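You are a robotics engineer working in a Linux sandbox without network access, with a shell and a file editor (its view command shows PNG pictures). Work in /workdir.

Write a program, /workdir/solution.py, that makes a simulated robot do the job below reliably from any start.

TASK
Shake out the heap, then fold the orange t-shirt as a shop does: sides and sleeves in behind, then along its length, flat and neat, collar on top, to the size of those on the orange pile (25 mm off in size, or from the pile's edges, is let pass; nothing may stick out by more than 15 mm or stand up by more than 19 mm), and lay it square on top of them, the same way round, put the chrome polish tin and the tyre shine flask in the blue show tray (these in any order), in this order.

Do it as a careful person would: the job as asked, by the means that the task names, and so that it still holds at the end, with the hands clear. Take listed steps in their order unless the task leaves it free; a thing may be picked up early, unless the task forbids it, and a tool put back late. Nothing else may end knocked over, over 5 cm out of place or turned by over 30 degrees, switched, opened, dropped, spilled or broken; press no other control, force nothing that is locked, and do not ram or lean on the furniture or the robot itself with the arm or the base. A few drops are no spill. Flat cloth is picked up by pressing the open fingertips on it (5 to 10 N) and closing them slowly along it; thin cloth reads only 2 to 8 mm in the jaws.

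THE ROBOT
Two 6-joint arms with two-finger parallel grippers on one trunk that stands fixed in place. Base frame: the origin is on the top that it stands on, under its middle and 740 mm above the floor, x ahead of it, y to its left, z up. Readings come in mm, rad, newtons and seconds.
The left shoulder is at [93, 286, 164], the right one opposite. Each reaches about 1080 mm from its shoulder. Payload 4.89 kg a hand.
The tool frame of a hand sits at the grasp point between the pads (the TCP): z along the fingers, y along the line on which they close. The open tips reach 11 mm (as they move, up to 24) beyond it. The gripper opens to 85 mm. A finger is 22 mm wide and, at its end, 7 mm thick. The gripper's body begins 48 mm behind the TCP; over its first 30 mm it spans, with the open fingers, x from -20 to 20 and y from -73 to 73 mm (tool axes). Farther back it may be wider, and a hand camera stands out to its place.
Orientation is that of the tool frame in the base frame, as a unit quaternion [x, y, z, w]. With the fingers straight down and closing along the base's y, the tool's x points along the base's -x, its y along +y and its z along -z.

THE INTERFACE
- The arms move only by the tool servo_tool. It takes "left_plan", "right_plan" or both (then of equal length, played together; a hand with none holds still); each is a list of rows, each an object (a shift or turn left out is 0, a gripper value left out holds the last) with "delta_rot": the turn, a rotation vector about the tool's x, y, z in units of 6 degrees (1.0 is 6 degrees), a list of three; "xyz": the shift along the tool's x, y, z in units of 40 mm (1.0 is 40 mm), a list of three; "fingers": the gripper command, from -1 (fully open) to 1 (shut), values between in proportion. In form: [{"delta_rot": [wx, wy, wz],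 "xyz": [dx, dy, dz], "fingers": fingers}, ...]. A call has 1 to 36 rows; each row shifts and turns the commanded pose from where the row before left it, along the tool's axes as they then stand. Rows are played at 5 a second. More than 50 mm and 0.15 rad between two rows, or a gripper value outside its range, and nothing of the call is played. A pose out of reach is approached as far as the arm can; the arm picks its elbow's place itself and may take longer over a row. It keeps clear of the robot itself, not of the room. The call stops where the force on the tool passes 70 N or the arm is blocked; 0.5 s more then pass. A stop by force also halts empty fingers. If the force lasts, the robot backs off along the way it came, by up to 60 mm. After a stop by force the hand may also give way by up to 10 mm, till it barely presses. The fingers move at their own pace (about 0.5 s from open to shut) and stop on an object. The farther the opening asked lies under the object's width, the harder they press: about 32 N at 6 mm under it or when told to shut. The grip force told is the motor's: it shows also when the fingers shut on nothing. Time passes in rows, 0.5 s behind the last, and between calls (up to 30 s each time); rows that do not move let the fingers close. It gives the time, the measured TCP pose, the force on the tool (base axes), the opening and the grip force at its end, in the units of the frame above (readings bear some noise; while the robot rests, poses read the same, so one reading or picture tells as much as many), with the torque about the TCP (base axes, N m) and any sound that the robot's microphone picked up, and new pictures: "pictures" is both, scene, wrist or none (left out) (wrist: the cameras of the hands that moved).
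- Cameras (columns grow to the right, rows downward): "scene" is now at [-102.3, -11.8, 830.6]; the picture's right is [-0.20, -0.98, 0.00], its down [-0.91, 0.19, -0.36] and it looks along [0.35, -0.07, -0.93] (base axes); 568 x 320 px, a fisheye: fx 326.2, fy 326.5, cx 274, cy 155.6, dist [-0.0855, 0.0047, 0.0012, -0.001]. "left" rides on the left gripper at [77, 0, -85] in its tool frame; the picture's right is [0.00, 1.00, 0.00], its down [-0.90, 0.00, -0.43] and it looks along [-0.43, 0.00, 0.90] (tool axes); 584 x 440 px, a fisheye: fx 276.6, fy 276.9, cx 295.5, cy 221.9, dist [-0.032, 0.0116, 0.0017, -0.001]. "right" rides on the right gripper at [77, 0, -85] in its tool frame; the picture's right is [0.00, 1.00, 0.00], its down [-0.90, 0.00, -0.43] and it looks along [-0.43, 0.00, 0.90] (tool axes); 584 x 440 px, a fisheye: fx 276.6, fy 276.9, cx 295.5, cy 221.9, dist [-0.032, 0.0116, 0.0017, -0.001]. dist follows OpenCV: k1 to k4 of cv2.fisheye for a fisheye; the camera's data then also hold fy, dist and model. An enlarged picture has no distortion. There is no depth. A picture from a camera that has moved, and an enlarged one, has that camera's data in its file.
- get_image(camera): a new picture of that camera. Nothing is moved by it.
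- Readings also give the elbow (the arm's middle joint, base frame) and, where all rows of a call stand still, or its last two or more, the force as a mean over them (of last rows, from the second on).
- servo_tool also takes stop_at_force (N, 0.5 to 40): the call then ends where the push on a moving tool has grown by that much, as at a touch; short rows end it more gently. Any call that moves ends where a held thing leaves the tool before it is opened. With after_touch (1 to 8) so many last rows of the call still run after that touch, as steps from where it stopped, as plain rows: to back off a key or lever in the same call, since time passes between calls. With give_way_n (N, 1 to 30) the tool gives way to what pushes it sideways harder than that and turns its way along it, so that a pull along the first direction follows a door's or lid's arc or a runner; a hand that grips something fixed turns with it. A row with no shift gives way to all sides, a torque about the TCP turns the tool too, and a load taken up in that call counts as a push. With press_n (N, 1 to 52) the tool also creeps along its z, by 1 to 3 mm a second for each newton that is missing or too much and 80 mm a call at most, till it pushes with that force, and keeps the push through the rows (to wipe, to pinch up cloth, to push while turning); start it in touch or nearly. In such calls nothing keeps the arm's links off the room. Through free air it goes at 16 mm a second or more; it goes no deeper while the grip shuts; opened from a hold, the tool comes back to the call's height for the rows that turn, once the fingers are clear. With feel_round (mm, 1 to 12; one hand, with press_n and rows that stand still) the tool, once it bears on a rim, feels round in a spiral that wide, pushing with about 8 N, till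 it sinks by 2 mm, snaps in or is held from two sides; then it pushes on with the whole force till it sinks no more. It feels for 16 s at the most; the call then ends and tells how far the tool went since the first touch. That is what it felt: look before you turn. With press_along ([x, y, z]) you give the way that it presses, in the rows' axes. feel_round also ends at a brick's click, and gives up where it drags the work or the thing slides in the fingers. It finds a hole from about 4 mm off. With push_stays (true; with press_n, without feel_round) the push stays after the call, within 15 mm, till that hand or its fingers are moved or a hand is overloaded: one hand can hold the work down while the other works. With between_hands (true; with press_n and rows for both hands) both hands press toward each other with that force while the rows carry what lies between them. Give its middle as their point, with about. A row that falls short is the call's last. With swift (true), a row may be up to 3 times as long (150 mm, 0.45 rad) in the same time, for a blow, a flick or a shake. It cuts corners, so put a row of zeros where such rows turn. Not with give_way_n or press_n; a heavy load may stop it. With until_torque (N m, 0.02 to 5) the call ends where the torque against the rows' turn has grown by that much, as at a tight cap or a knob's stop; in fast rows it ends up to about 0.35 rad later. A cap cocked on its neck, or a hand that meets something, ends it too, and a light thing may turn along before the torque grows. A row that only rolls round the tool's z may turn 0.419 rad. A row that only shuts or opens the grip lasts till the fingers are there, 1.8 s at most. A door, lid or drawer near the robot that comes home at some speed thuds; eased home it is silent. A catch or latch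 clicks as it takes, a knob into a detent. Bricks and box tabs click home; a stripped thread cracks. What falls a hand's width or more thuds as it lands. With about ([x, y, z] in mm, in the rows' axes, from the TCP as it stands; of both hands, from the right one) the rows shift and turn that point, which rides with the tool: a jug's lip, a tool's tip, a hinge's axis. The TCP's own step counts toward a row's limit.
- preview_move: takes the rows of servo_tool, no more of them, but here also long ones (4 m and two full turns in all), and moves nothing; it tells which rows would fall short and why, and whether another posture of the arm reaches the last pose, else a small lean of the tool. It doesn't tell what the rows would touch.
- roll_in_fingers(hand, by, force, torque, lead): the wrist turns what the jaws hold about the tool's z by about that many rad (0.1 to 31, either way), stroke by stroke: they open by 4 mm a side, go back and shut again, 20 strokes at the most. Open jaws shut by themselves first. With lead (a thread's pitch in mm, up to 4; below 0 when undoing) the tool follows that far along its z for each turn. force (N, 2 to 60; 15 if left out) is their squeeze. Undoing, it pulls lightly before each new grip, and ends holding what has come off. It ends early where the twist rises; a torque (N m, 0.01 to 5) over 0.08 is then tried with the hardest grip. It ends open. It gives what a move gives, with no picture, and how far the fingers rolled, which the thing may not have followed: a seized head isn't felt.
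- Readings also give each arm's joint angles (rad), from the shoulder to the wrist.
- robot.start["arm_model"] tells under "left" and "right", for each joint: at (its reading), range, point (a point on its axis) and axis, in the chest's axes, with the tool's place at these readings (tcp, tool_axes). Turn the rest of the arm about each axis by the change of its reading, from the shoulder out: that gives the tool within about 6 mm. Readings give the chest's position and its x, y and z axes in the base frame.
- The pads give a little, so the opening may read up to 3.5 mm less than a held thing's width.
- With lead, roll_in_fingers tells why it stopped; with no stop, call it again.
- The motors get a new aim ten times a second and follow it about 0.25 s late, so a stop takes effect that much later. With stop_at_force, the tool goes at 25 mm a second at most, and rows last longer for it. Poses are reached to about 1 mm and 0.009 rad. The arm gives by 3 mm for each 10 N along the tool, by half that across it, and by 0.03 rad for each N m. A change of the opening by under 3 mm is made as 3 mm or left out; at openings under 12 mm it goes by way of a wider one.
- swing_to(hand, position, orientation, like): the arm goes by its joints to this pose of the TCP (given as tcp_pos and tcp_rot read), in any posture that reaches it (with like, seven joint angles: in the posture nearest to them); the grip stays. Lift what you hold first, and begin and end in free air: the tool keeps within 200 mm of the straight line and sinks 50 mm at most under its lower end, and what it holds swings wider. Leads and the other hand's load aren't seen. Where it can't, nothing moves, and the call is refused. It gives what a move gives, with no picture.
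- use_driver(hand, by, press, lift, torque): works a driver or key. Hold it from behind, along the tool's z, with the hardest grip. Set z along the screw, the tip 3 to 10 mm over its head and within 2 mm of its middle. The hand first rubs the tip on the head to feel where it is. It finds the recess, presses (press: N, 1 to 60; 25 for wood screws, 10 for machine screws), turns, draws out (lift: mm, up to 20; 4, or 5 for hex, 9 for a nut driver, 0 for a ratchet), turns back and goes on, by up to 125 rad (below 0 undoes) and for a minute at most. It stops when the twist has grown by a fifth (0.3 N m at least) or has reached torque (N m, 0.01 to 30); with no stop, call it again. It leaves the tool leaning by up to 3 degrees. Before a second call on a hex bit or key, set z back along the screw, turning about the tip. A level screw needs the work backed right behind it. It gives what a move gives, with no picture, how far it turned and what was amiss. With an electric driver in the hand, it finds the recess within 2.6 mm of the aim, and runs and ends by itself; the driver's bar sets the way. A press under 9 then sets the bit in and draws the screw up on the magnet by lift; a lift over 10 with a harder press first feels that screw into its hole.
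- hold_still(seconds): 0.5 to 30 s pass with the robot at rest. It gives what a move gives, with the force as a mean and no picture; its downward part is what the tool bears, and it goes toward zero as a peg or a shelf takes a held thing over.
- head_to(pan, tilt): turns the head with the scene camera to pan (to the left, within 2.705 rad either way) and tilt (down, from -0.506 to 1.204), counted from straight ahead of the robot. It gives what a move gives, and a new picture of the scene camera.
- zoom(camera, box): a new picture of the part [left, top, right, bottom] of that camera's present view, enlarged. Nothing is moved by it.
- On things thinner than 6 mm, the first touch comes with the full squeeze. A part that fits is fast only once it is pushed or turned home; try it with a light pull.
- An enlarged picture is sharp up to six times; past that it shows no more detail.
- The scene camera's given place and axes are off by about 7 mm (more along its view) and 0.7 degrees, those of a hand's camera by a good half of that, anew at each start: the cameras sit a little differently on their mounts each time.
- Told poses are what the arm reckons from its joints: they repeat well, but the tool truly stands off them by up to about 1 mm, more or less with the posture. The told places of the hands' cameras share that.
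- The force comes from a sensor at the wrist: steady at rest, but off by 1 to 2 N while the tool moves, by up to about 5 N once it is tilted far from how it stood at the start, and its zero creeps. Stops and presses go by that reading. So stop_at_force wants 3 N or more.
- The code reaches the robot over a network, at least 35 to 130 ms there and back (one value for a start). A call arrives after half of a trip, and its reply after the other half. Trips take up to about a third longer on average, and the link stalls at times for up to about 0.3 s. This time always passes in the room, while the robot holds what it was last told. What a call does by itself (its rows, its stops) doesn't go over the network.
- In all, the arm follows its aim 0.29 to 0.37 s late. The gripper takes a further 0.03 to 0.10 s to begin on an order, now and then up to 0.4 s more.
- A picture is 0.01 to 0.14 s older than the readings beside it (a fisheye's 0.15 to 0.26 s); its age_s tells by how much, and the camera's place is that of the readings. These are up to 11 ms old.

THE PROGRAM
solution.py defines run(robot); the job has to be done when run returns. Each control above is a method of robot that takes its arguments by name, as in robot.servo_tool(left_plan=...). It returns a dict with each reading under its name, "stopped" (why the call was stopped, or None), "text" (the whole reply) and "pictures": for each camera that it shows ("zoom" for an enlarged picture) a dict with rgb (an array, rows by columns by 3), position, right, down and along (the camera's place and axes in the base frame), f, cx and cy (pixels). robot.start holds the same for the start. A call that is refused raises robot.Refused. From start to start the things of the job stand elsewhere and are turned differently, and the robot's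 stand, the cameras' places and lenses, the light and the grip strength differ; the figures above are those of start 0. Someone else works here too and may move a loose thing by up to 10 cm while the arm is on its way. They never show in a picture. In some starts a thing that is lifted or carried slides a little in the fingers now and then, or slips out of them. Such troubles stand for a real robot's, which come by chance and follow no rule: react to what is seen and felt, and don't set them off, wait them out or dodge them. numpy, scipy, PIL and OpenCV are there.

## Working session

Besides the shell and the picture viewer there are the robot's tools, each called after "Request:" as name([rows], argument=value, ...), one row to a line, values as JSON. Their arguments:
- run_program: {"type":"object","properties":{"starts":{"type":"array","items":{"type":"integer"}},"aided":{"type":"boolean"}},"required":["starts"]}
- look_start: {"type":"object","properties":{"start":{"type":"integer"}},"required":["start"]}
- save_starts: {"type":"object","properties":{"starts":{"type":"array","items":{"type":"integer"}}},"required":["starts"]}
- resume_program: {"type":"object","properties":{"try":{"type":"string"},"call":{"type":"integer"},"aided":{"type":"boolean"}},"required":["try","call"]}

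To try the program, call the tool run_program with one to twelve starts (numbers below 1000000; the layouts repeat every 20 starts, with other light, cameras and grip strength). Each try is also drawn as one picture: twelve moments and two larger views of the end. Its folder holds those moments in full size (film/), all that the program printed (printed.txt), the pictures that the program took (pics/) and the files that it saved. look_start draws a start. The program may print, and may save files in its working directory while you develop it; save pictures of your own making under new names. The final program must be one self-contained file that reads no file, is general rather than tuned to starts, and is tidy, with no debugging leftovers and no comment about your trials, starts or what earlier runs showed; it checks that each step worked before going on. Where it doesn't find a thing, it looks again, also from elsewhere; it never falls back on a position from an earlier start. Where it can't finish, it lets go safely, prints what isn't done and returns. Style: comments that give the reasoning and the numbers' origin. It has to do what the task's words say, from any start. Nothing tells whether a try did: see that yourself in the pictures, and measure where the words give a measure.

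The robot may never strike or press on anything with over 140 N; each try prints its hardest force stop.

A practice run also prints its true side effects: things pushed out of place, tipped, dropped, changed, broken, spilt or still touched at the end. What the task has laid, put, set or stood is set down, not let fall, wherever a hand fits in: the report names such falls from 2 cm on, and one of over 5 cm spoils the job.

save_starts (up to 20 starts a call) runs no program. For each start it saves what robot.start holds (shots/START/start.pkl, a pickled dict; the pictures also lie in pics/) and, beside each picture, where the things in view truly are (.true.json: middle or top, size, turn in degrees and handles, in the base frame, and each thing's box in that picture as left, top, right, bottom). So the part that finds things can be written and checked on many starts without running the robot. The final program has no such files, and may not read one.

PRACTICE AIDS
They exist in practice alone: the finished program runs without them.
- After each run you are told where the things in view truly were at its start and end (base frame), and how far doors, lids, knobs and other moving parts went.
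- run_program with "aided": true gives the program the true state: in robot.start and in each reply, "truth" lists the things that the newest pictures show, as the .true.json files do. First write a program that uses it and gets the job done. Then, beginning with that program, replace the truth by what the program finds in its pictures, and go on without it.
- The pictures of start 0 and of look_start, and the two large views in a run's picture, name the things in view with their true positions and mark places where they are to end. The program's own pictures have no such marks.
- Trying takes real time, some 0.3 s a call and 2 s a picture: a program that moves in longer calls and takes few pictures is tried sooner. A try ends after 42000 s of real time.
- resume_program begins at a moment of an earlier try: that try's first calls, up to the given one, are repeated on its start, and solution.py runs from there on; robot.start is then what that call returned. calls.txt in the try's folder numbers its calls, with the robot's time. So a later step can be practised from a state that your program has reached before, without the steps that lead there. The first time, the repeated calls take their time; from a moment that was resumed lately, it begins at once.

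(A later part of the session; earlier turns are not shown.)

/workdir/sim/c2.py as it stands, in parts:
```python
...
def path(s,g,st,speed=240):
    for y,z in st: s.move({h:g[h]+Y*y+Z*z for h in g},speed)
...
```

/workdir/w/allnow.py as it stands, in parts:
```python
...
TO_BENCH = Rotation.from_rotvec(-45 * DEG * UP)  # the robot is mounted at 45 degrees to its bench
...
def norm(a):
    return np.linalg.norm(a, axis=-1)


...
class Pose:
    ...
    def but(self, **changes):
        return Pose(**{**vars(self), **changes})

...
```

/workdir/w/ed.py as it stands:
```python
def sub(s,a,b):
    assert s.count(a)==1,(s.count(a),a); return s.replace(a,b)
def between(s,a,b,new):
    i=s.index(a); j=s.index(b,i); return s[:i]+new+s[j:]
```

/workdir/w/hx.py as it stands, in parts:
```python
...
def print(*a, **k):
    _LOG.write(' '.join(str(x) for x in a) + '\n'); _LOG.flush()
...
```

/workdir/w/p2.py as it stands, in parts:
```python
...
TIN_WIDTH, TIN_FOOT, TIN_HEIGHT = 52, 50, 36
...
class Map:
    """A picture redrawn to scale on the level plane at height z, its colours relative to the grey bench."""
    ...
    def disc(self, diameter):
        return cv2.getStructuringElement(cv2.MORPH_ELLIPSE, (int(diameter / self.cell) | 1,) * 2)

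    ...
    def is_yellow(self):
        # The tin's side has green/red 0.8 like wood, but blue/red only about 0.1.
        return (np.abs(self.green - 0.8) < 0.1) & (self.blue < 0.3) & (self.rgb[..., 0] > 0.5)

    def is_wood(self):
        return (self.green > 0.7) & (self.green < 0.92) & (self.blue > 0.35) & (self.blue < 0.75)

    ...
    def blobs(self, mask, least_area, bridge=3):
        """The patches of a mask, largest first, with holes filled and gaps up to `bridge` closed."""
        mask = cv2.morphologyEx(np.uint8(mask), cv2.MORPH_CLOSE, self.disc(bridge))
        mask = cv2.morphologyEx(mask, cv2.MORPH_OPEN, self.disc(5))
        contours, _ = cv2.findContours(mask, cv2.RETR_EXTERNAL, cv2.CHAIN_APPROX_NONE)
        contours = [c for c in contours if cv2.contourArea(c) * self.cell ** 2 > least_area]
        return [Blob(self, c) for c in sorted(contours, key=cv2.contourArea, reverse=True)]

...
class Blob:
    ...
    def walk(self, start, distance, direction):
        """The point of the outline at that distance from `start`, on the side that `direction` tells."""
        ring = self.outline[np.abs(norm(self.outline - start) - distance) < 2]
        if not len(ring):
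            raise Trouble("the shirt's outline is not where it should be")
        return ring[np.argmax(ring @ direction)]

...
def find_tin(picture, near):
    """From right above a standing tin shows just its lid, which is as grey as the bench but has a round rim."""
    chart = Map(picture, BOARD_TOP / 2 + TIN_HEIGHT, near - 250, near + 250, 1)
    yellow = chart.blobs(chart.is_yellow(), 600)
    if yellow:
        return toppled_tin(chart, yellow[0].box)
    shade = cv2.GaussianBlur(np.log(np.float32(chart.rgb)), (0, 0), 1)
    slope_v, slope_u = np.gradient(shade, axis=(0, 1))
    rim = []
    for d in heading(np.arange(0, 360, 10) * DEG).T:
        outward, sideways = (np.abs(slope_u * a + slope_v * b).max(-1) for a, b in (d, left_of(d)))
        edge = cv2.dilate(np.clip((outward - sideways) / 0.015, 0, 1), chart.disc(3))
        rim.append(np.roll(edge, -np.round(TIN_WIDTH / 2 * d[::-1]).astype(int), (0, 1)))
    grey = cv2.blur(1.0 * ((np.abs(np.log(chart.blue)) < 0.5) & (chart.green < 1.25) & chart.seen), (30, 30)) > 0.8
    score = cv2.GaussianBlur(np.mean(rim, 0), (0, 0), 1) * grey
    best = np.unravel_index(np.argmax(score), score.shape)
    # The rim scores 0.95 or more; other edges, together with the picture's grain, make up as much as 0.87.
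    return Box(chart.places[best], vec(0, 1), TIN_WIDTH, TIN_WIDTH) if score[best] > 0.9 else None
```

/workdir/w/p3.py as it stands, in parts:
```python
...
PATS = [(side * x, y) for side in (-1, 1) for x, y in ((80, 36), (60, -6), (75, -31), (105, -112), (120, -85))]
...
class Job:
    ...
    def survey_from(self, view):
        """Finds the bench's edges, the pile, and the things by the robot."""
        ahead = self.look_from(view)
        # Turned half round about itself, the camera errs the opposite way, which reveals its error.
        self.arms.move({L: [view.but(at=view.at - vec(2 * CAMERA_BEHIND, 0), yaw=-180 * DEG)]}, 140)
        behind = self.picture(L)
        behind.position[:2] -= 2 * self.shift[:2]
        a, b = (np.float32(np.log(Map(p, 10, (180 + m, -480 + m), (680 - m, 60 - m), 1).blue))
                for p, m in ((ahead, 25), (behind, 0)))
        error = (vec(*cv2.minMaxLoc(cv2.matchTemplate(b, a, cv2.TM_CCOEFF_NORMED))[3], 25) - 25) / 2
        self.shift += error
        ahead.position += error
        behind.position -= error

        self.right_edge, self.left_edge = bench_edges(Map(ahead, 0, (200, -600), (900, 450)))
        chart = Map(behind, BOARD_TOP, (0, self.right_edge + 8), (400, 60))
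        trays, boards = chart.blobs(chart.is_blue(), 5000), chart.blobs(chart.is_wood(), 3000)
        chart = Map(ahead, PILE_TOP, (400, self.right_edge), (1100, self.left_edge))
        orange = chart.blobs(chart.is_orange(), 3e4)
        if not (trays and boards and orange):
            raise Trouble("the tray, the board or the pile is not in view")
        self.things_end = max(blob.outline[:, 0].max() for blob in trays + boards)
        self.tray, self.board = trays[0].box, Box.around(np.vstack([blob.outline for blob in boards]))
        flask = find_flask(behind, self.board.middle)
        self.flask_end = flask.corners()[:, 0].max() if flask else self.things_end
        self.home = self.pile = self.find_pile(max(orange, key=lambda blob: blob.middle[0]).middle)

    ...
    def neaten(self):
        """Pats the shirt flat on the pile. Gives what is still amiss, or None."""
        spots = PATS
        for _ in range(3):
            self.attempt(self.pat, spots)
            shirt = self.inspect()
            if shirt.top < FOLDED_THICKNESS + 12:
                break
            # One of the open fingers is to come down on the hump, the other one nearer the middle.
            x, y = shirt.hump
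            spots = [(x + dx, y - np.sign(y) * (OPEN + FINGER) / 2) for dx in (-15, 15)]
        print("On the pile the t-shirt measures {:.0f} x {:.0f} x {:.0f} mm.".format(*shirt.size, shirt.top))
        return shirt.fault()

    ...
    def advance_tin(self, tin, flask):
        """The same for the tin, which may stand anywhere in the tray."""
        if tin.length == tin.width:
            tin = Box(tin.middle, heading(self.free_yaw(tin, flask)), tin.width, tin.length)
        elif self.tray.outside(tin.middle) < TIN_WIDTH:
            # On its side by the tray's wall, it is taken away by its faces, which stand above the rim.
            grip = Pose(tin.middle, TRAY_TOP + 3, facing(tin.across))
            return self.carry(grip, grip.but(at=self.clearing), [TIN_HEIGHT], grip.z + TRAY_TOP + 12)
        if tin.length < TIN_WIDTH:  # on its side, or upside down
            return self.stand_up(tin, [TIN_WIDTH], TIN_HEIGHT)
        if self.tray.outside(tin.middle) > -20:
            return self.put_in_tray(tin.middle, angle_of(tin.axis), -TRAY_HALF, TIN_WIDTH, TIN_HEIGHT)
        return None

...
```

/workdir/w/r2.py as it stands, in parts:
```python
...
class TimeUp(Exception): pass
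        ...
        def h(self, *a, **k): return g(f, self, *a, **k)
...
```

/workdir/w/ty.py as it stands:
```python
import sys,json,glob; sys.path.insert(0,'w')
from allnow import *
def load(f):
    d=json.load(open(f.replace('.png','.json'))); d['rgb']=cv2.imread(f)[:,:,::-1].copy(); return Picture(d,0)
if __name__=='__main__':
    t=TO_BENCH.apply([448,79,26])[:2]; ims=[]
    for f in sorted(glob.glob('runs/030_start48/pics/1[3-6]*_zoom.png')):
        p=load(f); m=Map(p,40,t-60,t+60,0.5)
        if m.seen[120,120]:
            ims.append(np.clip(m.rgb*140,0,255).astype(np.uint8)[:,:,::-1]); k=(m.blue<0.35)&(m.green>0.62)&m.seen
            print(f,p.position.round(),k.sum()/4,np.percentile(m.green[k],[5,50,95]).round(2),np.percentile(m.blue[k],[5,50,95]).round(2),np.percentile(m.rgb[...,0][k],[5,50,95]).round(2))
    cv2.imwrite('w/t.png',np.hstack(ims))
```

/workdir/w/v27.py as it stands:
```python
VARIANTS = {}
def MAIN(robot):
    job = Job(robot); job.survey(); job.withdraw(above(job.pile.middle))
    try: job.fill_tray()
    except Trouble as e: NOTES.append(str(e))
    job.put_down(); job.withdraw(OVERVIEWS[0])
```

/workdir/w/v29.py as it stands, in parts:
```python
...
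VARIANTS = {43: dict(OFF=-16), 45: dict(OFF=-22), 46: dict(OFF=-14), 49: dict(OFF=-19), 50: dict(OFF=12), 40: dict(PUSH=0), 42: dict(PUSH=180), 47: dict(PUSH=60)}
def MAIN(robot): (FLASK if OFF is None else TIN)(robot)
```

Request:
run_program(starts=[43,45,46,49,50,40,42,47], aided=true)

```text
start 43: the program ran to its end; ended at 273 s after 174 calls; force stops 0; side effects: none; picture: runs/033_start43/film.png
truly, at the start (base frame, mm): orange t-shirt middle [519.0, 333.0, 44.0], its own corners (two of the hem, then the upper outer ends) [[447.0, 393.0, 4.0], [540.0, 338.0, 2.0], [374.0, 301.0, 12.0], [513.0, 424.0, 1.0]], the middle of its top edge [574.0, 233.0, 5.0], 12% lying open; chrome polish tin middle [368.0, 18.0, 28.0], turned 176.0 degrees; meet tray top [174.0, 84.0, 4.0], turned 45.0 degrees; tyre shine flask middle [362.0, -72.0, 62.0], turned 176.0 degrees; polish board middle [365.0, -27.0, 5.0], turned 176.0 degrees; folded orange t-shirt middle [616.0, 715.0, 29.0], turned 44.0 degrees; folded orange t-shirt middle [624.0, 715.0, 10.0], turned 41.0 degrees
truly, at the end (base frame, mm): orange t-shirt middle [519.0, 333.0, 44.0], its own corners (two of the hem, then the upper outer ends) [[447.0, 393.0, 4.0], [540.0, 338.0, 2.0], [373.0, 300.0, 11.0], [513.0, 424.0, 1.0]], the middle of its top edge [574.0, 233.0, 5.0], 12% lying open; chrome polish tin middle [205.0, 56.0, 22.0], turned 176.0 degrees; meet tray top [174.0, 84.0, 4.0], turned 45.0 degrees; tyre shine flask middle [149.0, 113.0, 56.0], turned -135.0 degrees
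stand_up stand_up stand_up

start 45: the program ran to its end; ended at 139 s after 104 calls; force stops 0; side effects: chrome polish tin was let fall 3 cm into its place; picture: runs/033_start45/film.png
truly, at the start (base frame, mm): orange t-shirt middle [590.0, 262.0, 44.0], its own corners (two of the hem, then the upper outer ends) [[518.0, 323.0, 4.0], [611.0, 268.0, 2.0], [444.0, 230.0, 12.0], [583.0, 353.0, 1.0]], the middle of its top edge [645.0, 162.0, 5.0], 12% lying open; chrome polish tin middle [451.0, -154.0, 28.0], turned 103.0 degrees; meet tray top [237.0, 10.0, 4.0], turned 59.0 degrees; tyre shine flask middle [363.0, -175.0, 62.0], turned 103.0 degrees; polish board middle [407.0, -164.0, 5.0], turned 103.0 degrees
truly, at the end (base frame, mm): orange t-shirt middle [590.0, 262.0, 44.0], its own corners (two of the hem, then the upper outer ends) [[518.0, 323.0, 4.0], [611.0, 268.0, 2.0], [444.0, 230.0, 12.0], [583.0, 353.0, 1.0]], the middle of its top edge [645.0, 162.0, 5.0], 12% lying open; chrome polish tin middle [287.0, -19.0, 34.0], turned 98.0 degrees; meet tray top [238.0, 10.0, 4.0], turned 59.0 degrees; tyre shine flask middle [205.0, 31.0, 56.0], turned 59.0 degrees; polish board middle [407.0, -164.0, 5.0], turned 104.0 degrees
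the tin is nowhere in view

start 46: the program ran to its end; ended at 264 s after 179 calls; force stops 0; side effects: none; picture: runs/033_start46/film.png
truly, at the start (base frame, mm): orange t-shirt middle [570.0, 218.0, 44.0], its own corners (two of the hem, then the upper outer ends) [[642.0, 158.0, 4.0], [549.0, 213.0, 2.0], [715.0, 250.0, 12.0], [576.0, 128.0, 1.0]], the middle of its top edge [515.0, 318.0, 5.0], 12% lying open; chrome polish tin middle [407.0, -196.0, 28.0], turned 41.0 degrees; meet tray top [224.0, 68.0, 4.0], turned 18.0 degrees; tyre shine flask middle [348.0, -128.0, 62.0], turned 41.0 degrees; polish board middle [378.0, -162.0, 5.0], turned 41.0 degrees
truly, at the end (base frame, mm): orange t-shirt middle [568.0, 217.0, 40.0], its own corners (two of the hem, then the upper outer ends) [[642.0, 158.0, 3.0], [548.0, 213.0, 2.0], [716.0, 252.0, 12.0], [577.0, 127.0, 1.0]], the middle of its top edge [515.0, 318.0, 5.0], 12% lying open; chrome polish tin middle [225.0, 36.0, 22.0], turned 70.0 degrees; meet tray top [212.0, 74.0, 4.0], turned 26.0 degrees; tyre shine flask middle [195.0, 107.0, 56.0], turned 24.0 degrees; polish board middle [378.0, -162.0, 5.0], turned 41.0 degrees
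stand_up stand_up

start 49: the program ran to its end; ended at 213 s after 140 calls; force stops 0; side effects: none; picture: runs/033_start49/film.png
truly, at the start (base frame, mm): orange t-shirt middle [570.0, 218.0, 44.0], its own corners (two of the hem, then the upper outer ends) [[642.0, 158.0, 4.0], [549.0, 213.0, 2.0], [715.0, 250.0, 12.0], [576.0, 128.0, 1.0]], the middle of its top edge [515.0, 318.0, 5.0], 12% lying open; chrome polish tin middle [365.0, -172.0, 28.0], turned -23.0 degrees; meet tray top [238.0, 81.0, 4.0], turned 42.0 degrees; tyre shine flask middle [400.0, -89.0, 62.0], turned -23.0 degrees; polish board middle [383.0, -130.0, 5.0], turned -23.0 degrees; blue show tray middle [238.0, 81.0, 15.0], turned 42.0 degrees
truly, at the end (base frame, mm): orange t-shirt middle [568.0, 216.0, 39.0], its own corners (two of the hem, then the upper outer ends) [[642.0, 158.0, 3.0], [548.0, 213.0, 2.0], [716.0, 252.0, 11.0], [577.0, 128.0, 1.0]], the middle of its top edge [515.0, 318.0, 5.0], 12% lying open; chrome polish tin middle [260.0, 50.0, 22.0], turned -92.0 degrees; meet tray top [234.0, 81.0, 4.0], turned 43.0 degrees; tyre shine flask middle [210.0, 110.0, 56.0], turned 43.0 degrees; polish board middle [383.0, -130.0, 5.0], turned -23.0 degrees
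stand_up stand_up

start 50: the program ran to its end; ended at 178 s after 122 calls; force stops 0; side effects: none; picture: runs/033_start50/film.png
truly, at the start (base frame, mm): orange t-shirt middle [519.0, 191.0, 44.0], its own corners (two of the hem, then the upper outer ends) [[447.0, 252.0, 4.0], [540.0, 197.0, 2.0], [374.0, 159.0, 12.0], [513.0, 282.0, 1.0]], the middle of its top edge [574.0, 92.0, 5.0], 12% lying open; chrome polish tin middle [411.0, -146.0, 28.0], turned 149.0 degrees; meet tray top [209.0, -14.0, 4.0], turned 31.0 degrees; tyre shine flask middle [364.0, -222.0, 62.0], turned 149.0 degrees; polish board middle [387.0, -184.0, 5.0], turned 149.0 degrees
truly, at the end (base frame, mm): orange t-shirt middle [519.0, 191.0, 44.0], its own corners (two of the hem, then the upper outer ends) [[447.0, 252.0, 4.0], [540.0, 197.0, 2.0], [373.0, 157.0, 12.0], [513.0, 282.0, 1.0]], the middle of its top edge [574.0, 92.0, 5.0], 12% lying open; chrome polish tin middle [229.0, -44.0, 22.0], turned 166.0 degrees; meet tray top [209.0, -14.0, 4.0], turned 31.0 degrees; tyre shine flask middle [191.0, 17.0, 56.0], turned -149.0 degrees; polish board middle [387.0, -184.0, 5.0], turned 149.0 degrees
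stand_up stand_up

start 40: the program ran to its end; ended at 157 s after 103 calls; force stops 0; side effects: none; picture: runs/033_start40/film.png
truly, at the start (base frame, mm): orange t-shirt middle [519.0, 262.0, 44.0], its own corners (two of the hem, then the upper outer ends) [[447.0, 323.0, 4.0], [540.0, 268.0, 2.0], [374.0, 230.0, 12.0], [513.0, 353.0, 1.0]], the middle of its top edge [574.0, 162.0, 5.0], 12% lying open; chrome polish tin middle [289.0, -126.0, 28.0], turned -173.0 degrees; meet tray top [196.0, 72.0, 4.0], turned 42.0 degrees; tyre shine flask middle [300.0, -215.0, 62.0], turned -173.0 degrees; polish board middle [295.0, -170.0, 5.0], turned -173.0 degrees
truly, at the end (base frame, mm): orange t-shirt middle [519.0, 262.0, 44.0], its own corners (two of the hem, then the upper outer ends) [[447.0, 323.0, 4.0], [540.0, 268.0, 2.0], [374.0, 230.0, 12.0], [513.0, 353.0, 1.0]], the middle of its top edge [574.0, 162.0, 5.0], 12% lying open; chrome polish tin middle [221.0, 45.0, 22.0], turned -176.0 degrees; meet tray top [196.0, 72.0, 4.0], turned 42.0 degrees; tyre shine flask middle [170.0, 103.0, 56.0], turned -138.0 degrees; polish board middle [295.0, -170.0, 5.0], turned -173.0 degrees
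stand_up stand_up

start 42: the program ran to its end; ended at 168 s after 109 calls; force stops 0; side effects: none; picture: runs/033_start42/film.png
truly, at the start (base frame, mm): orange t-shirt middle [590.0, 262.0, 44.0], its own corners (two of the hem, then the upper outer ends) [[518.0, 323.0, 4.0], [611.0, 268.0, 2.0], [444.0, 230.0, 12.0], [583.0, 353.0, 1.0]], the middle of its top edge [645.0, 162.0, 5.0], 12% lying open; chrome polish tin middle [373.0, -91.0, 28.0], turned -140.0 degrees; meet tray top [221.0, 37.0, 4.0], turned 14.0 degrees; tyre shine flask middle [431.0, -160.0, 62.0], turned -140.0 degrees; polish board middle [402.0, -125.0, 5.0], turned -140.0 degrees; folded orange t-shirt middle [649.0, 627.0, 29.0], turned 35.0 degrees; folded orange t-shirt middle [657.0, 626.0, 10.0], turned 32.0 degrees
truly, at the end (base frame, mm): orange t-shirt middle [590.0, 262.0, 44.0], its own corners (two of the hem, then the upper outer ends) [[518.0, 323.0, 4.0], [611.0, 268.0, 2.0], [444.0, 230.0, 12.0], [583.0, 353.0, 1.0]], the middle of its top edge [645.0, 162.0, 5.0], 12% lying open; chrome polish tin middle [233.0, 2.0, 22.0], turned -174.0 degrees; meet tray top [221.0, 37.0, 4.0], turned 14.0 degrees; tyre shine flask middle [213.0, 73.0, 56.0], turned -165.0 degrees; polish board middle [403.0, -125.0, 5.0], turned -140.0 degrees
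stand_up stand_up

start 47: the program ran to its end; ended at 165 s after 109 calls; force stops 0; side effects: none; picture: runs/033_start47/film.png
truly, at the start (base frame, mm): orange t-shirt middle [590.0, 262.0, 44.0], its own corners (two of the hem, then the upper outer ends) [[518.0, 323.0, 4.0], [611.0, 268.0, 2.0], [444.0, 230.0, 12.0], [583.0, 353.0, 1.0]], the middle of its top edge [645.0, 162.0, 5.0], 12% lying open; chrome polish tin middle [394.0, -140.0, 28.0], turned -66.0 degrees; meet tray top [228.0, 49.0, 4.0], turned 27.0 degrees; tyre shine flask middle [476.0, -103.0, 62.0], turned -66.0 degrees; polish board middle [435.0, -121.0, 5.0], turned -66.0 degrees
truly, at the end (base frame, mm): orange t-shirt middle [590.0, 262.0, 44.0], its own corners (two of the hem, then the upper outer ends) [[518.0, 323.0, 4.0], [611.0, 268.0, 2.0], [444.0, 230.0, 12.0], [583.0, 353.0, 1.0]], the middle of its top edge [645.0, 162.0, 5.0], 12% lying open; chrome polish tin middle [243.0, 15.0, 22.0], turned -84.0 degrees; meet tray top [228.0, 49.0, 4.0], turned 27.0 degrees; tyre shine flask middle [208.0, 83.0, 56.0], turned 27.0 degrees; polish board middle [435.0, -121.0, 5.0], turned -66.0 degrees
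stand_up stand_up
```

```bash
cd /workdir && grep -E "TIN|found tin" runs/033_start45/log.txt | cut -c1-170 | head -12; python3 - <<'EOF'
import cv2,glob,numpy as np
fs=sorted(glob.glob('runs/033_start45/f_*.png'))[2:7]
cv2.imwrite('w/t.png',np.hstack([cv2.resize(cv2.imread(f),(300,300),interpolation=cv2.INTER_AREA) for f in fs]))
EOF
```

```text
   found tin Box([ 211.8 -427.9] 0.0deg 52x52)
   found tin Box([ 211.8 -427.9] 0.0deg 52x52)
TIN {'name': 'chrome polish tin', 'centre': [287.0, -19.0, 34.0], 'size': [52.0, 52.0, 36.0], 'yaw': 98.0, 'tilt': 39, 'foot_top_z': [-3.0, 70.0]}
   found tin None
   found tin None
   found tin Box([ 191.3 -210.3] 0.0deg 52x52)
   found tin None
   found tin None
   found tin None
   found tin None
   found tin Box([ 190.3 -210.3] 0.0deg 52x52)
   found tin None
```

View /workdir/w/t.png

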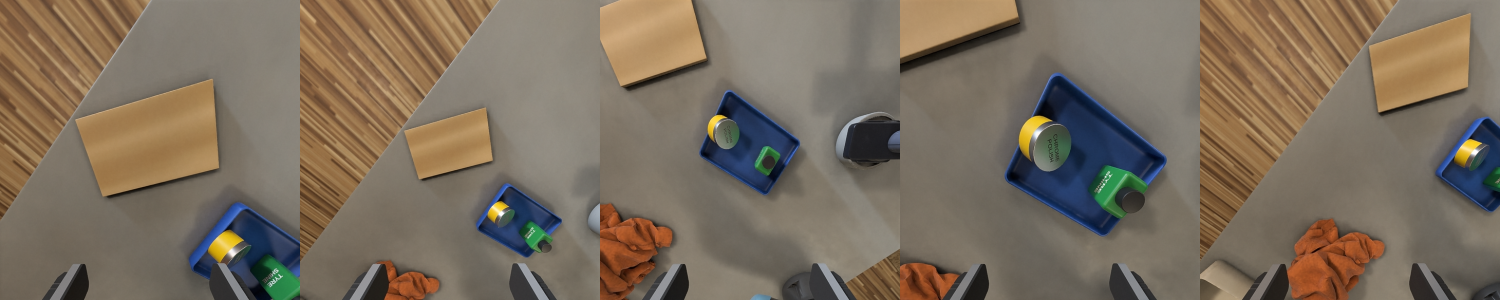

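```bash
cd /workdir && cat > /tmp/e.py <<'EOF'
exec(open('w/ed.py').read())
s=open('w/p2.py').read()
s=sub(s,'''        # The tin's side has green/red 0.8 like wood, but blue/red only about 0.1.
        return (np.abs(self.green - 0.8) < 0.1) & (self.blue < 0.3) & (self.rgb[..., 0] > 0.5)
''','''        # The tin's side has green/red 0.8 like wood, or more where it is overexposed, but far less blue.
        return (self.green > 0.7) & (self.green < 1.1) & (self.blue < 0.45 * self.green) & (self.rgb[..., 0] > 0.5)
''')
open('w/p2.py','w').write(s)
s=open('w/p3.py').read()
s=sub(s,'''            # On its side by the tray's wall, it is taken away by its faces, which stand above the rim.
''','''            # Lying by the tray's wall or leaning on it, it is taken away by the part that stands above the rim.
''')
s=sub(s,"grip.but(at=self.clearing), [TIN_HEIGHT],","grip.but(at=self.clearing), [TIN_WIDTH, TIN_HEIGHT],")
open('w/p3.py','w').write(s)
EOF
python3 /tmp/e.py; awk 'length>120{print FILENAME": "FNR}' w/p[123].py; cat w/p1.py w/p2.py w/p3.py > w/allnow.py; cat > /tmp/t.py <<'EOF'
import sys; sys.path.insert(0,'w')
from ty import *
t=TO_BENCH.apply([287,-19,34])[:2]
for f in sorted(glob.glob('runs/033_start45/pics/*_zoom.png'))[-12:]:
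    p=load(f); m=Map(p,41,t-60,t+60,1); k=(m.blue<0.7*m.green)&(m.green>0.65)&(m.green<1.2)&m.seen
    if k.sum()>100:
        b=find_tin(p,p.position[:2]); print(int(norm(p.position[:2]-t)),k.sum(),m.is_yellow().sum(),np.percentile(m.green[k],[5,50,95]).round(2),np.percentile((m.blue/m.green)[k],[5,50,95]).round(2),b and ((b.middle-t).round(),b.axis.round(1),b.length))
n=0; hits=[]; wood=[]
for f in sorted(glob.glob('runs/02[789]_*/pics/*_zoom.png')):
    d=json.load(open(f.replace('.png','.json')))
    if d['position'][2]>440: continue
    p=load(f); c=p.position[:2]; m=Map(p,41,c-250,c+250,1); n+=1
    k=cv2.erode(np.uint8(m.is_wood()),m.disc(25))>0
    if k.sum()>2000: wood.append(np.percentile((m.blue/m.green)[k],5))
    for b in m.blobs(m.is_yellow(),100):
        hits.append((f[5:],int(p.position[2]),b.middle.round(),int(b.area),int(norm(b.middle-c))))
print(n,len(hits),'wood',np.sort(wood)[:5]); 
print('off bench',[h for h in hits if h[2][1]<-470][:8]); print('near',[h for h in hits if h[4]<40][:8]); print(np.percentile([h[3] for h in hits],[5,50,95,100]))
EOF
python3 /tmp/t.py
```

```text
186 1426 1120 [0.84 0.88 0.94] [0.07 0.22 0.59] None
186 1050 776 [0.84 0.88 0.95] [0.11 0.27 0.65] None
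56 574 395 [0.84 0.89 0.94] [0.19 0.38 0.66] (array([2., 6.]), array([0., 1.]), 52)
6 599 460 [0.84 0.88 0.93] [0.16 0.31 0.61] None
250 1193 909 [0.8  0.87 0.94] [0.09 0.25 0.65] None
174 777 529 [0.78 0.87 0.95] [0.14 0.34 0.65] None
224 1081 786 [0.84 0.9  1.03] [0.14 0.28 0.64] None
136 624 424 [0.83 0.88 0.93] [0.16 0.36 0.65] (array([1., 6.]), array([0., 1.]), 52)
7 599 467 [0.84 0.88 0.93] [0.16 0.31 0.62] None
373 469 88 [0.8  0.92 0.96] [0.26 0.54 0.68] None
404 95 wood [0.62793443 0.63464373 0.6459967  0.64853738 0.65007375]
off bench []
near []
[134.1 392.  545.6 598. ]
```

```bash
cd /workdir && sed -i 's/(self.blue < 0.45 \* self.green)/(self.blue < 0.5 * self.green)/; s/yellow = chart.blobs(chart.is_yellow(), 600)/yellow = chart.blobs(chart.is_yellow(), 250, 13)  # a highlight may cut it in two/' w/p2.py && cat w/p1.py w/p2.py w/p3.py > w/allnow.py && python3 /tmp/t.py | cut -c1-250; sed -i 's/^VARIANTS = {43: dict(OFF=-16).*/VARIANTS = {45: dict(OFF=-22), 51: dict(OFF=-24), 52: dict(OFF=18), 53: dict(OFF=-21)}/; s/^def MAIN(robot): .*/def MAIN(robot): (PLAIN if OFF is None else TIN)(robot)/' w/v29.py; sed -n '2,$p' w/v27.py | sed 's/def MAIN/def PLAIN/' >> w/v29.py; python3 w/mk.py v29 45 51 52 53 54 55
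```

```text
186 1426 1196 [0.84 0.88 0.94] [0.07 0.22 0.59] (array([  2., -14.]), array([-0.2,  1. ]), 36)
186 1050 835 [0.84 0.88 0.95] [0.11 0.27 0.65] (array([  3., -15.]), array([-0.2,  1. ]), 36)
56 574 434 [0.84 0.89 0.94] [0.19 0.38 0.66] (array([  3., -15.]), array([-0.1,  1. ]), 36)
6 599 510 [0.84 0.88 0.93] [0.16 0.31 0.61] (array([  4., -14.]), array([-0.2,  1. ]), 36)
250 1193 969 [0.8  0.87 0.94] [0.09 0.25 0.65] (array([  8., -14.]), array([-0.3,  1. ]), 36)
174 777 574 [0.78 0.87 0.95] [0.14 0.34 0.65] (array([ 13., -12.]), array([-0.6,  0.8]), 36)
224 1081 854 [0.84 0.9  1.03] [0.14 0.28 0.64] (array([ -2., -15.]), array([-0.,  1.]), 36)
136 624 461 [0.83 0.88 0.93] [0.16 0.36 0.65] (array([ -4., -15.]), array([0.2, 1. ]), 36)
7 599 512 [0.84 0.88 0.93] [0.16 0.31 0.62] (array([  4., -14.]), array([-0.2,  1. ]), 36)
373 469 140 [0.8  0.92 0.96] [0.26 0.54 0.68] None
404 106 wood [0.62793443 0.63464373 0.6459967  0.64853738 0.65007375]
off bench []
near []
[134. 410. 574. 637.]
{45: [507.6, 238.8, 318.6], 51: [492.5, 385.3, 331.4], 52: [502.7, 249.2, 338.8], 53: [607.5, 352.8, 282.5], 54: [539.2, 255.7, 321.5], 55: [536.4, 286.9, 348.6]}
```

Request:
run_program(starts=[45,51,52,53,54,55], aided=true)

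```text
start 45: the program ran to its end; ended at 255 s after 171 calls; force stops 0; side effects: none; picture: runs/034_start45/film.png
truly, at the start (base frame, mm): orange t-shirt middle [590.0, 262.0, 44.0], its own corners (two of the hem, then the upper outer ends) [[518.0, 323.0, 4.0], [611.0, 268.0, 2.0], [444.0, 230.0, 12.0], [583.0, 353.0, 1.0]], the middle of its top edge [645.0, 162.0, 5.0], 12% lying open; chrome polish tin middle [451.0, -154.0, 28.0], turned 103.0 degrees; meet tray top [237.0, 10.0, 4.0], turned 59.0 degrees; tyre shine flask middle [363.0, -175.0, 62.0], turned 103.0 degrees; polish board middle [407.0, -164.0, 5.0], turned 103.0 degrees
truly, at the end (base frame, mm): orange t-shirt middle [590.0, 262.0, 44.0], its own corners (two of the hem, then the upper outer ends) [[518.0, 323.0, 4.0], [611.0, 268.0, 2.0], [444.0, 230.0, 12.0], [583.0, 353.0, 1.0]], the middle of its top edge [645.0, 162.0, 5.0], 12% lying open; chrome polish tin middle [271.0, -8.0, 22.0], turned 69.0 degrees; meet tray top [237.0, 10.0, 4.0], turned 59.0 degrees; tyre shine flask middle [194.0, 39.0, 56.0], turned 30.0 degrees; polish board middle [407.0, -164.0, 5.0], turned 103.0 degrees
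stand_up stand_up stand_up stand_up stand_up

start 51: the program ran to its end; ended at 216 s after 146 calls; force stops 0; side effects: none; picture: runs/034_start51/film.png
truly, at the start (base frame, mm): orange t-shirt middle [590.0, 262.0, 44.0], its own corners (two of the hem, then the upper outer ends) [[518.0, 323.0, 4.0], [611.0, 268.0, 2.0], [444.0, 230.0, 12.0], [583.0, 353.0, 1.0]], the middle of its top edge [645.0, 162.0, 5.0], 12% lying open; chrome polish tin middle [476.0, -60.0, 28.0], turned 135.0 degrees; meet tray top [247.0, 82.0, 4.0], turned 19.0 degrees; tyre shine flask middle [412.0, -124.0, 62.0], turned 135.0 degrees; polish board middle [444.0, -92.0, 5.0], turned 135.0 degrees; folded orange t-shirt middle [667.0, 630.0, 29.0], turned 43.0 degrees; folded orange t-shirt middle [675.0, 630.0, 10.0], turned 40.0 degrees
truly, at the end (base frame, mm): orange t-shirt middle [590.0, 262.0, 44.0], its own corners (two of the hem, then the upper outer ends) [[518.0, 323.0, 4.0], [611.0, 268.0, 2.0], [444.0, 229.0, 11.0], [583.0, 353.0, 1.0]], the middle of its top edge [645.0, 162.0, 5.0], 12% lying open; chrome polish tin middle [265.0, 47.0, 22.0], turned 118.0 degrees; meet tray top [248.0, 82.0, 4.0], turned 19.0 degrees; tyre shine flask middle [239.0, 121.0, 56.0], turned -174.0 degrees
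stand_up stand_up stand_up

start 52: the program ran to its end; ended at 207 s after 140 calls; force stops 0; side effects: none; picture: runs/034_start52/film.png
truly, at the start (base frame, mm): orange t-shirt middle [590.0, 262.0, 44.0], its own corners (two of the hem, then the upper outer ends) [[518.0, 323.0, 4.0], [611.0, 268.0, 2.0], [444.0, 230.0, 12.0], [583.0, 353.0, 1.0]], the middle of its top edge [645.0, 162.0, 5.0], 12% lying open; chrome polish tin middle [332.0, -179.0, 28.0], turned -45.0 degrees; meet tray top [225.0, 51.0, 4.0], turned 62.0 degrees; tyre shine flask middle [395.0, -115.0, 62.0], turned -45.0 degrees; polish board middle [364.0, -147.0, 5.0], turned -45.0 degrees
truly, at the end (base frame, mm): orange t-shirt middle [590.0, 262.0, 44.0], its own corners (two of the hem, then the upper outer ends) [[518.0, 323.0, 4.0], [611.0, 268.0, 2.0], [444.0, 230.0, 12.0], [583.0, 353.0, 1.0]], the middle of its top edge [645.0, 162.0, 5.0], 12% lying open; chrome polish tin middle [262.0, 32.0, 22.0], turned 162.0 degrees; meet tray top [225.0, 51.0, 4.0], turned 62.0 degrees; tyre shine flask middle [188.0, 71.0, 56.0], turned -118.0 degrees; polish board middle [364.0, -147.0, 5.0], turned -45.0 degrees
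stand_up stand_up

start 53: the program ran to its end; ended at 249 s after 171 calls; force stops 0; side effects: none; picture: runs/034_start53/film.png
truly, at the start (base frame, mm): orange t-shirt middle [590.0, 262.0, 44.0], its own corners (two of the hem, then the upper outer ends) [[518.0, 323.0, 4.0], [611.0, 268.0, 2.0], [444.0, 230.0, 12.0], [583.0, 353.0, 1.0]], the middle of its top edge [645.0, 162.0, 5.0], 12% lying open; chrome polish tin middle [337.0, -89.0, 28.0], turned -129.0 degrees; meet tray top [246.0, 53.0, 4.0], turned 21.0 degrees; tyre shine flask middle [407.0, -146.0, 62.0], turned -129.0 degrees; polish board middle [372.0, -117.0, 5.0], turned -129.0 degrees; folded orange t-shirt middle [650.0, 647.0, 29.0], turned 38.0 degrees; folded orange t-shirt middle [658.0, 646.0, 10.0], turned 35.0 degrees; white washing tub middle [951.0, 456.0, 40.0], turned 45.0 degrees; blue show tray middle [246.0, 53.0, 15.0], turned 21.0 degrees
truly, at the end (base frame, mm): orange t-shirt middle [590.0, 262.0, 44.0], its own corners (two of the hem, then the upper outer ends) [[518.0, 323.0, 4.0], [611.0, 268.0, 2.0], [444.0, 230.0, 12.0], [583.0, 353.0, 1.0]], the middle of its top edge [645.0, 162.0, 5.0], 12% lying open; chrome polish tin middle [264.0, 19.0, 22.0], turned -32.0 degrees; meet tray top [244.0, 52.0, 4.0], turned 21.0 degrees; tyre shine flask middle [224.0, 99.0, 56.0], turned -134.0 degrees; polish board middle [372.0, -117.0, 5.0], turned -129.0 degrees
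stand_up stand_up stand_up stand_up stand_up

start 54: the program ran to its end; ended at 95 s after 71 calls; force stops 0; side effects: none; picture: runs/034_start54/film.png
truly, at the start (base frame, mm): orange t-shirt middle [590.0, 262.0, 44.0], its own corners (two of the hem, then the upper outer ends) [[518.0, 323.0, 4.0], [611.0, 268.0, 2.0], [444.0, 230.0, 12.0], [583.0, 353.0, 1.0]], the middle of its top edge [645.0, 162.0, 5.0], 12% lying open; chrome polish tin middle [437.0, -135.0, 28.0], turned 145.0 degrees; meet tray top [250.0, 8.0, 4.0], turned 70.0 degrees; tyre shine flask middle [386.0, -208.0, 62.0], turned 145.0 degrees; polish board middle [412.0, -172.0, 5.0], turned 145.0 degrees
truly, at the end (base frame, mm): orange t-shirt middle [590.0, 262.0, 44.0], its own corners (two of the hem, then the upper outer ends) [[518.0, 323.0, 4.0], [611.0, 268.0, 2.0], [444.0, 230.0, 12.0], [583.0, 353.0, 1.0]], the middle of its top edge [645.0, 162.0, 5.0], 12% lying open; chrome polish tin middle [280.0, -9.0, 22.0], turned 170.0 degrees; meet tray top [250.0, 8.0, 4.0], turned 70.0 degrees; tyre shine flask middle [218.0, 14.0, 56.0], turned 71.0 degrees; polish board middle [411.0, -172.0, 5.0], turned 145.0 degrees

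start 55: the program ran to its end; ended at 97 s after 71 calls; force stops 0; side effects: none; picture: runs/034_start55/film.png
truly, at the start (base frame, mm): orange t-shirt middle [570.0, 218.0, 44.0], its own corners (two of the hem, then the upper outer ends) [[642.0, 158.0, 4.0], [549.0, 213.0, 2.0], [715.0, 250.0, 12.0], [576.0, 128.0, 1.0]], the middle of its top edge [515.0, 318.0, 5.0], 12% lying open; chrome polish tin middle [397.0, -198.0, 28.0], turned 29.0 degrees; meet tray top [246.0, 84.0, 4.0], turned 29.0 degrees; tyre shine flask middle [353.0, -120.0, 62.0], turned 29.0 degrees; polish board middle [375.0, -159.0, 5.0], turned 29.0 degrees
truly, at the end (base frame, mm): orange t-shirt middle [570.0, 218.0, 44.0], its own corners (two of the hem, then the upper outer ends) [[642.0, 158.0, 4.0], [549.0, 213.0, 2.0], [715.0, 250.0, 12.0], [576.0, 128.0, 1.0]], the middle of its top edge [515.0, 318.0, 5.0], 12% lying open; chrome polish tin middle [265.0, 53.0, 22.0], turned 13.0 degrees; meet tray top [246.0, 84.0, 4.0], turned 29.0 degrees; tyre shine flask middle [228.0, 119.0, 56.0], turned 29.0 degrees; polish board middle [375.0, -159.0, 5.0], turned 29.0 degrees
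```

```bash
cd /workdir && for d in runs/026_* runs/027_*; do echo -n "${d##*start}: $(grep -oE '^@@ (stack|pat|END) top [0-9]+' $d/log.txt | awk '{print $4}' | tr '\n' ' ') seen $(grep '@@ seen' $d/log.txt | grep -oE 'top [0-9.]+ med [0-9.]+' | tail -1) | "; done; echo; grep -h "measures" runs/028_*/printed.txt | cut -d' ' -f7- | tr '\n' ' '; cat w/rp.py
```

```text
44: 39 34 34 34 34  seen top 34.0 med 22.0 | 49: 43 36 35 34 34  seen top 30.0 med 22.0 | 56: 40 33 33 33  seen top 28.0 med 20.0 | 57: 40 35 35 36 36  seen top 32.0 med 22.0 | 60:  seen  | 63: 40 33 32 31 31  seen top 34.0 med 24.0 | 1: 105  seen  | 28: 105  seen  | 43: 105  seen  | 44: 105  seen  | 45: 105  seen  | 46: 105  seen  | 49: 105  seen  | 51: 105  seen  | 52: 105  seen  | 53: 105  seen  | 54: 105  seen  | 55: 105  seen  | 
299 x 356 x 34 mm. 299 x 371 x 32 mm. 302 x 361 x 30 mm. 300 x 366 x 34 mm. 291 x 367 x 32 mm. 297 x 368 x 30 mm. 304 x 361 x 32 mm. 296 x 357 x 36 mm. 301 x 369 x 34 mm. 295 x 370 x 34 mm. 297 x 372 x 34 mm. 303 x 361 x 32 mm. # rp.py 'NNN_*': replays the saved pictures of unaided runs, and draws the shirt on the pile
import sys,glob,json,re
from multiprocessing import Pool
import numpy as np,cv2
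np.set_printoptions(precision=0,suppress=True)
def one(d):
    S={}; exec(open(d+'/solution.py').read(),S); globals().update({k:v for k,v in S.items() if not k.startswith('__')}); out=[]; last=[]; acts=[]
    S['print']=lambda *a: None
    fs=iter(sorted(glob.glob(d+'/pics/*zoom.png')))
    class A:
        move=lambda *a,**k: None; holds=lambda *a: True; pose=lambda *a: Pose((400,0),300,0)
    S['Arms']=lambda r: A()
    def picture(self,hand):
        f=next(fs); j=json.load(open(f[:-3]+'json')); j['rgb']=cv2.imread(f)[:,:,::-1].copy(); self.last=Picture(j,self.shift*(hand==L)); return self.last
    Job.picture=picture
    for n in 'withdraw take lay slide_shirt pat put_down'.split(): setattr(Job,n,lambda *a,**k: None)
    Job.slide_pile=lambda s,g: setattr(s,'pile',g)
    def inspect(s):
        r=s.relief(); t=Stacked(r,s.pile); last[:]=r,t,s.pile; out.append(int(t.top)); return t
    Job.inspect=inspect
    na=Job.next_action
    def nxt(s,sh):
        a=na(s,sh); acts.append(a[0].__name__[:6] if a else 'shake')
        if a and a[0].__name__=='stack': acts.append('%dx%d'%(a[2].width,a[2].length))
        return a
    Job.next_action=nxt
    job=Job(None)
    try: job.survey(); job.fold_shirt()
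    except Exception as e: acts.append(repr(e))
    if not last: return d+' '+' '.join(acts),np.zeros((460,720,3),np.uint8)
    r,t,p=last
    g=np.stack(np.meshgrid(np.arange(-180,180),np.arange(230,-230,-1)),-1); pl=p.middle+g[...,:1]*p.across+g[...,1:]*p.axis
    P=r.map.picture; im=cv2.remap(P.rgb,P.pixels(np.dstack([pl,np.full(pl.shape[:2],PILE_TOP+12)])).astype(np.float32),None,cv2.INTER_CUBIC)[:,:,::-1].copy()
    c=((pl-r.map.low)/2).astype(np.float32); H=cv2.remap(np.float32(r.heights),c,None,1); col=cv2.applyColorMap(np.uint8(np.clip(H/45,0,1)*255),cv2.COLORMAP_TURBO); col[cv2.remap(np.uint8(r.cloth),c,None,0)==0]=0
    for x in(im,col): cv2.rectangle(x,(180-143,230-186),(180+143,230+186),(255,255,255),1); cv2.rectangle(x,(180-168,230-211),(180+168,230+211),(0,0,255),1)
    cv2.putText(im,d.split('start')[1],(16,14),0,0.55,(0,255,0),2)
    return '%s %s | low %s high %s tops %s %s | pile back %s %.0fdeg'%(d.split('/')[-1],' '.join(acts[3:]),t.low,t.high,out,t.fault(),job.pile.middle-job.home.middle,job.home.turn_to(job.pile)/DEG),np.hstack([im,col])
if __name__=='__main__':
    with Pool(2,maxtasksperchild=1) as pool: res=pool.map(one,sorted(glob.glob('/workdir/runs/'+sys.argv[1])),1)
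    ims=[cv2.resize(r[1],None,fx=2/3,fy=2/3,interpolation=cv2.INTER_AREA) for r in res]; ims+=[0*ims[0]]*(-len(ims)%4)
    print('\n'.join(r[0] for r in res)); cv2.imwrite('/workdir/w/t.png',np.vstack([np.hstack(ims[i:i+4]) for i in range(0,len(ims),4)]))
```

```bash
cd /workdir && python3 - <<'EOF'
exec(open('w/ed.py').read())
s=open('w/p3.py').read()
s=sub(s,"        spots = PATS\n        for _ in range(3):","        spots = PATS\n        for _ in range(4):")
open('w/p3.py','w').write(s)
EOF
cat w/p1.py w/p2.py w/p3.py > solution.py; cp solution.py w/final_035.py; awk 'length>120{print FILENAME": "FNR}' solution.py; python3 - <<'EOF'
import ast,collections,builtins
src=open('/workdir/solution.py').read(); t=ast.parse(src)
names=collections.Counter(); defs=set(); loads=set()
for n in ast.walk(t):
    if isinstance(n,ast.Name): names[n.id]+=1; (defs if isinstance(n.ctx,ast.Store) else loads).add(n.id)
    elif isinstance(n,ast.Attribute):
        names[n.attr]+=1
        if isinstance(n.ctx,ast.Store): defs.add(n.attr)
    elif isinstance(n,(ast.FunctionDef,ast.ClassDef)): names[n.name]+=1; defs.add(n.name)
    elif isinstance(n,ast.arg): names[n.arg]+=1; defs.add(n.arg)
print('unused',[d for d in defs if names[d]==1],'undefined',loads-defs-set(dir(builtins)))
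EOF
sed -n '/# ---- the tin and the flask/,$p' solution.py
```

```text
unused ['run'] undefined {'trouble', 're', 'np', 'refusal', 'Rotation', 'cv2'}
    # ---- the tin and the flask

    def locate(self, name, find, near, z):
        """Moves the right camera over a thing till it is seen from right above, first from higher up if need be."""
        def seen_from(spot, height):
            now = self.arms.pose(R)
            pose = Pose(spot + CAMERA_BEHIND * heading(PARKED.yaw), height, PARKED.yaw, gap=OPEN)
            self.arms.move({R: [now.but(z=max(now.z, 150)), pose]}, 110)
            return find(self.picture(R), spot)

        # A tin that has slipped may have rolled far down the lane.
        wider = [box.middle + vec(u, 0) for u in (0, 180, -110, 380) for box in (self.board, self.tray)]
        for _ in range(10):
            box = seen_from(near, z)
            while box is None and wider:
                box, near = seen_from(wider.pop(0), 330), None
            if box is None:
                break
            if near is not None and norm(box.middle - near) < 10:
                return box
            near = box.middle
        raise Trouble(f"the {name} is nowhere in view")

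    def carry(self, grip, goal, widths, high):
        """Grips a rigid thing across one of its widths, takes it over the goal at `high`, and sets it down.

        Gives the place at which it was let go.
        """
        arms, narrow = self.arms, max(widths) + 2 * PLAY
        # A finger may land on the thing itself or on what is beside it, so after each miss the other opening is tried.
        opening = narrow if self.misses % 2 else OPEN
        arms.move({R: [grip.but(z=z, gap=opening) for z in (170, BOARD_TOP + FLASK_HEIGHT + 10)]})
        arms.move({R: [grip]}, 20, stop_at_force=5)
        if not arms.state["stopped"]:
            gaps = [*np.arange(max(widths) + 10, min(widths), -8), min(widths) - 5, min(widths) - 5]
            arms.move({R: [grip.but(gap=gap) for gap in gaps]})
        # The pads give by up to 3.5. Any wider, the jaws have the thing askew, or the tray's wall with it.
        if arms.holds(R) and any(-3.5 < arms.gap(R) - width < 2 for width in widths):
            try:
                arms.move({R: [grip.but(z=high), goal.but(z=high)]}, 30)
            except Trouble as trouble:
                print("Looking again, since", trouble)
            if arms.holds(R):  # wherever the hand has got to, the thing is set down by touch rather than let fall
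                arms.move({R: [arms.pose(R).but(z=goal.z - 18)]}, 8, stop_at_force=4)
        else:
            self.misses += 1
        arms.move({R: [arms.pose(R).but(gap=max(narrow, arms.gap(R)))] * 3})
        return arms.pose(R).at

    @property
    def clearing(self):
        """A spot in the lane where the right wrist has room to lean to either side."""
        return vec(self.things_end + 130, self.right_edge + 180)

    def stand_up(self, thing, widths, height):
        """Lays a toppled thing across the arm's way in the clearing; if it lies so, gives it a quarter turn."""
        to_foot = vec(0, -1 if thing.axis[1] > 0 else 1)
        turn = wrap(angle_of(to_foot) - angle_of(-thing.axis))
        if norm(thing.middle - self.clearing) > 40 or abs(turn) > 5 * DEG:
            # A long thing is taken nearer its foot, since its top may have come to rest on something.
            lower = 20 * (thing.length > thing.width)
            grip = Pose(thing.point(0, -lower), BOARD_TOP + 6, facing(thing.axis))
            goal = grip.but(at=self.clearing + lower * to_foot, yaw=grip.yaw + turn)
            return self.carry(grip, goal, widths, TRAY_TOP + 35)
        # The tips reach 6 past its middle, so that the slanting pads have it well between them.
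        grip = Pose(thing.middle + 6 * to_foot, FLASK_DEPTH / 2, angle_of(to_foot), 45 * DEG * to_foot)
        return self.carry(grip, grip.but(z=height / 2, lean=-grip.lean), widths, height / 2 + 28)

    def put_in_tray(self, at, yaw, end, width, height):
        """Carries a standing thing into one half of the tray, gripped across `width` near the top of its body."""
        # The grip is 22 deep. The thing may slide by 18 in it and still clear the rim, yet hasn't far to fall.
        grip = Pose(at, BOARD_TOP * (self.board.outside(at) < 0) + height - 22, yaw)
        goal = Pose(self.tray.point(0, end), grip.z, yaw + wrap(angle_of(self.tray.axis) - yaw, np.pi))
        return self.carry(grip, goal, [width], TRAY_TOP + height - 4)

    def free_yaw(self, tin, flask):
        """The yaw for a grip on the round tin that keeps the fingers off the tray's wall and the hand off the flask."""
        def room(yaw):
            jaws = Box(tin.middle, heading(yaw), TIN_WIDTH + 2 * (PLAY + FINGER), FINGER_WIDTH)
            to_wall = self.tray.outside(jaws.corners()) * np.sign(self.tray.outside(tin.middle))
            hand = [jaws.point(-55, 0), jaws.point(55, 0), jaws.point(0, -CAMERA_BEHIND)]  # each some 20 in radius
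            return min(*to_wall, *norm(flask.middle - hand) - 20 - FLASK_WIDTH / 2, 10)

        return max([90 * DEG, *angle_of(self.tray.axis) - np.linspace(0, 89, 7) * DEG], key=room)

    def advance_flask(self, flask):
        """Does what the flask needs next, and gives where it was let go; None if it stands in its place."""
        if flask.length > FLASK_WIDTH + 12:
            return self.stand_up(flask, [FLASK_WIDTH, FLASK_DEPTH], FLASK_SHOULDER)
        # It has to leave the right half free for the tin, where the hand's camera stands out away from it.
        if norm(flask.middle - self.tray.point(0, TRAY_HALF)) > 20:
            yaw = wrap(angle_of(flask.across), np.pi)
            return self.put_in_tray(flask.middle, yaw, TRAY_HALF, FLASK_WIDTH, FLASK_SHOULDER)
        return None

    def advance_tin(self, tin, flask):
        """The same for the tin, which may stand anywhere in the tray."""
        if tin.length == tin.width:
            tin = Box(tin.middle, heading(self.free_yaw(tin, flask)), tin.width, tin.length)
        elif self.tray.outside(tin.middle) < TIN_WIDTH:
            # Lying by the tray's wall or leaning on it, it is taken away by the part that stands above the rim.
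            grip = Pose(tin.middle, TRAY_TOP + 3, facing(tin.across))
            return self.carry(grip, grip.but(at=self.clearing), [TIN_WIDTH, TIN_HEIGHT], grip.z + TRAY_TOP + 12)
        if tin.length < TIN_WIDTH:  # on its side, or upside down
            return self.stand_up(tin, [TIN_WIDTH], TIN_HEIGHT)
        if self.tray.outside(tin.middle) > -20:
            return self.put_in_tray(tin.middle, angle_of(tin.axis), -TRAY_HALF, TIN_WIDTH, TIN_HEIGHT)
        return None

    def fill_tray(self):
        """Looks and acts in turn till both things are seen to stand in the tray."""
        self.withdraw(ASIDE)
        flask_at = tin_at = self.board.middle
        for _ in range(MOST_ACTIONS):
            self.tray = self.locate("tray", find_tray, self.tray.middle, 260)
            flask = self.locate("flask", find_flask, flask_at, 170)
            flask_at = self.advance_flask(flask)
            if flask_at is None:
                flask_at, tin_at = flask.middle, self.advance_tin(self.locate("tin", find_tin, tin_at, 170), flask)
                if tin_at is None:
                    return
        raise Trouble("the flask and the tin could not both be stood upright in the tray")


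def run(robot):
    job = Job(robot)
    steps = {"looking the bench over": job.survey,
             "folding the t-shirt onto the pile": job.fold_shirt,
             "putting the flask and the tin in the tray": job.fill_tray}
    for done, step in enumerate(steps.values()):
        try:
            step()
        except Trouble as trouble:
            print(f"Stopped, since {trouble}. Not done:", ", ".join(list(steps)[done:]))
            break
    try:
        job.put_down()
        job.withdraw(OVERVIEWS[0])
    except Trouble as trouble:
        print("The hands stay where they are, since", trouble)
```

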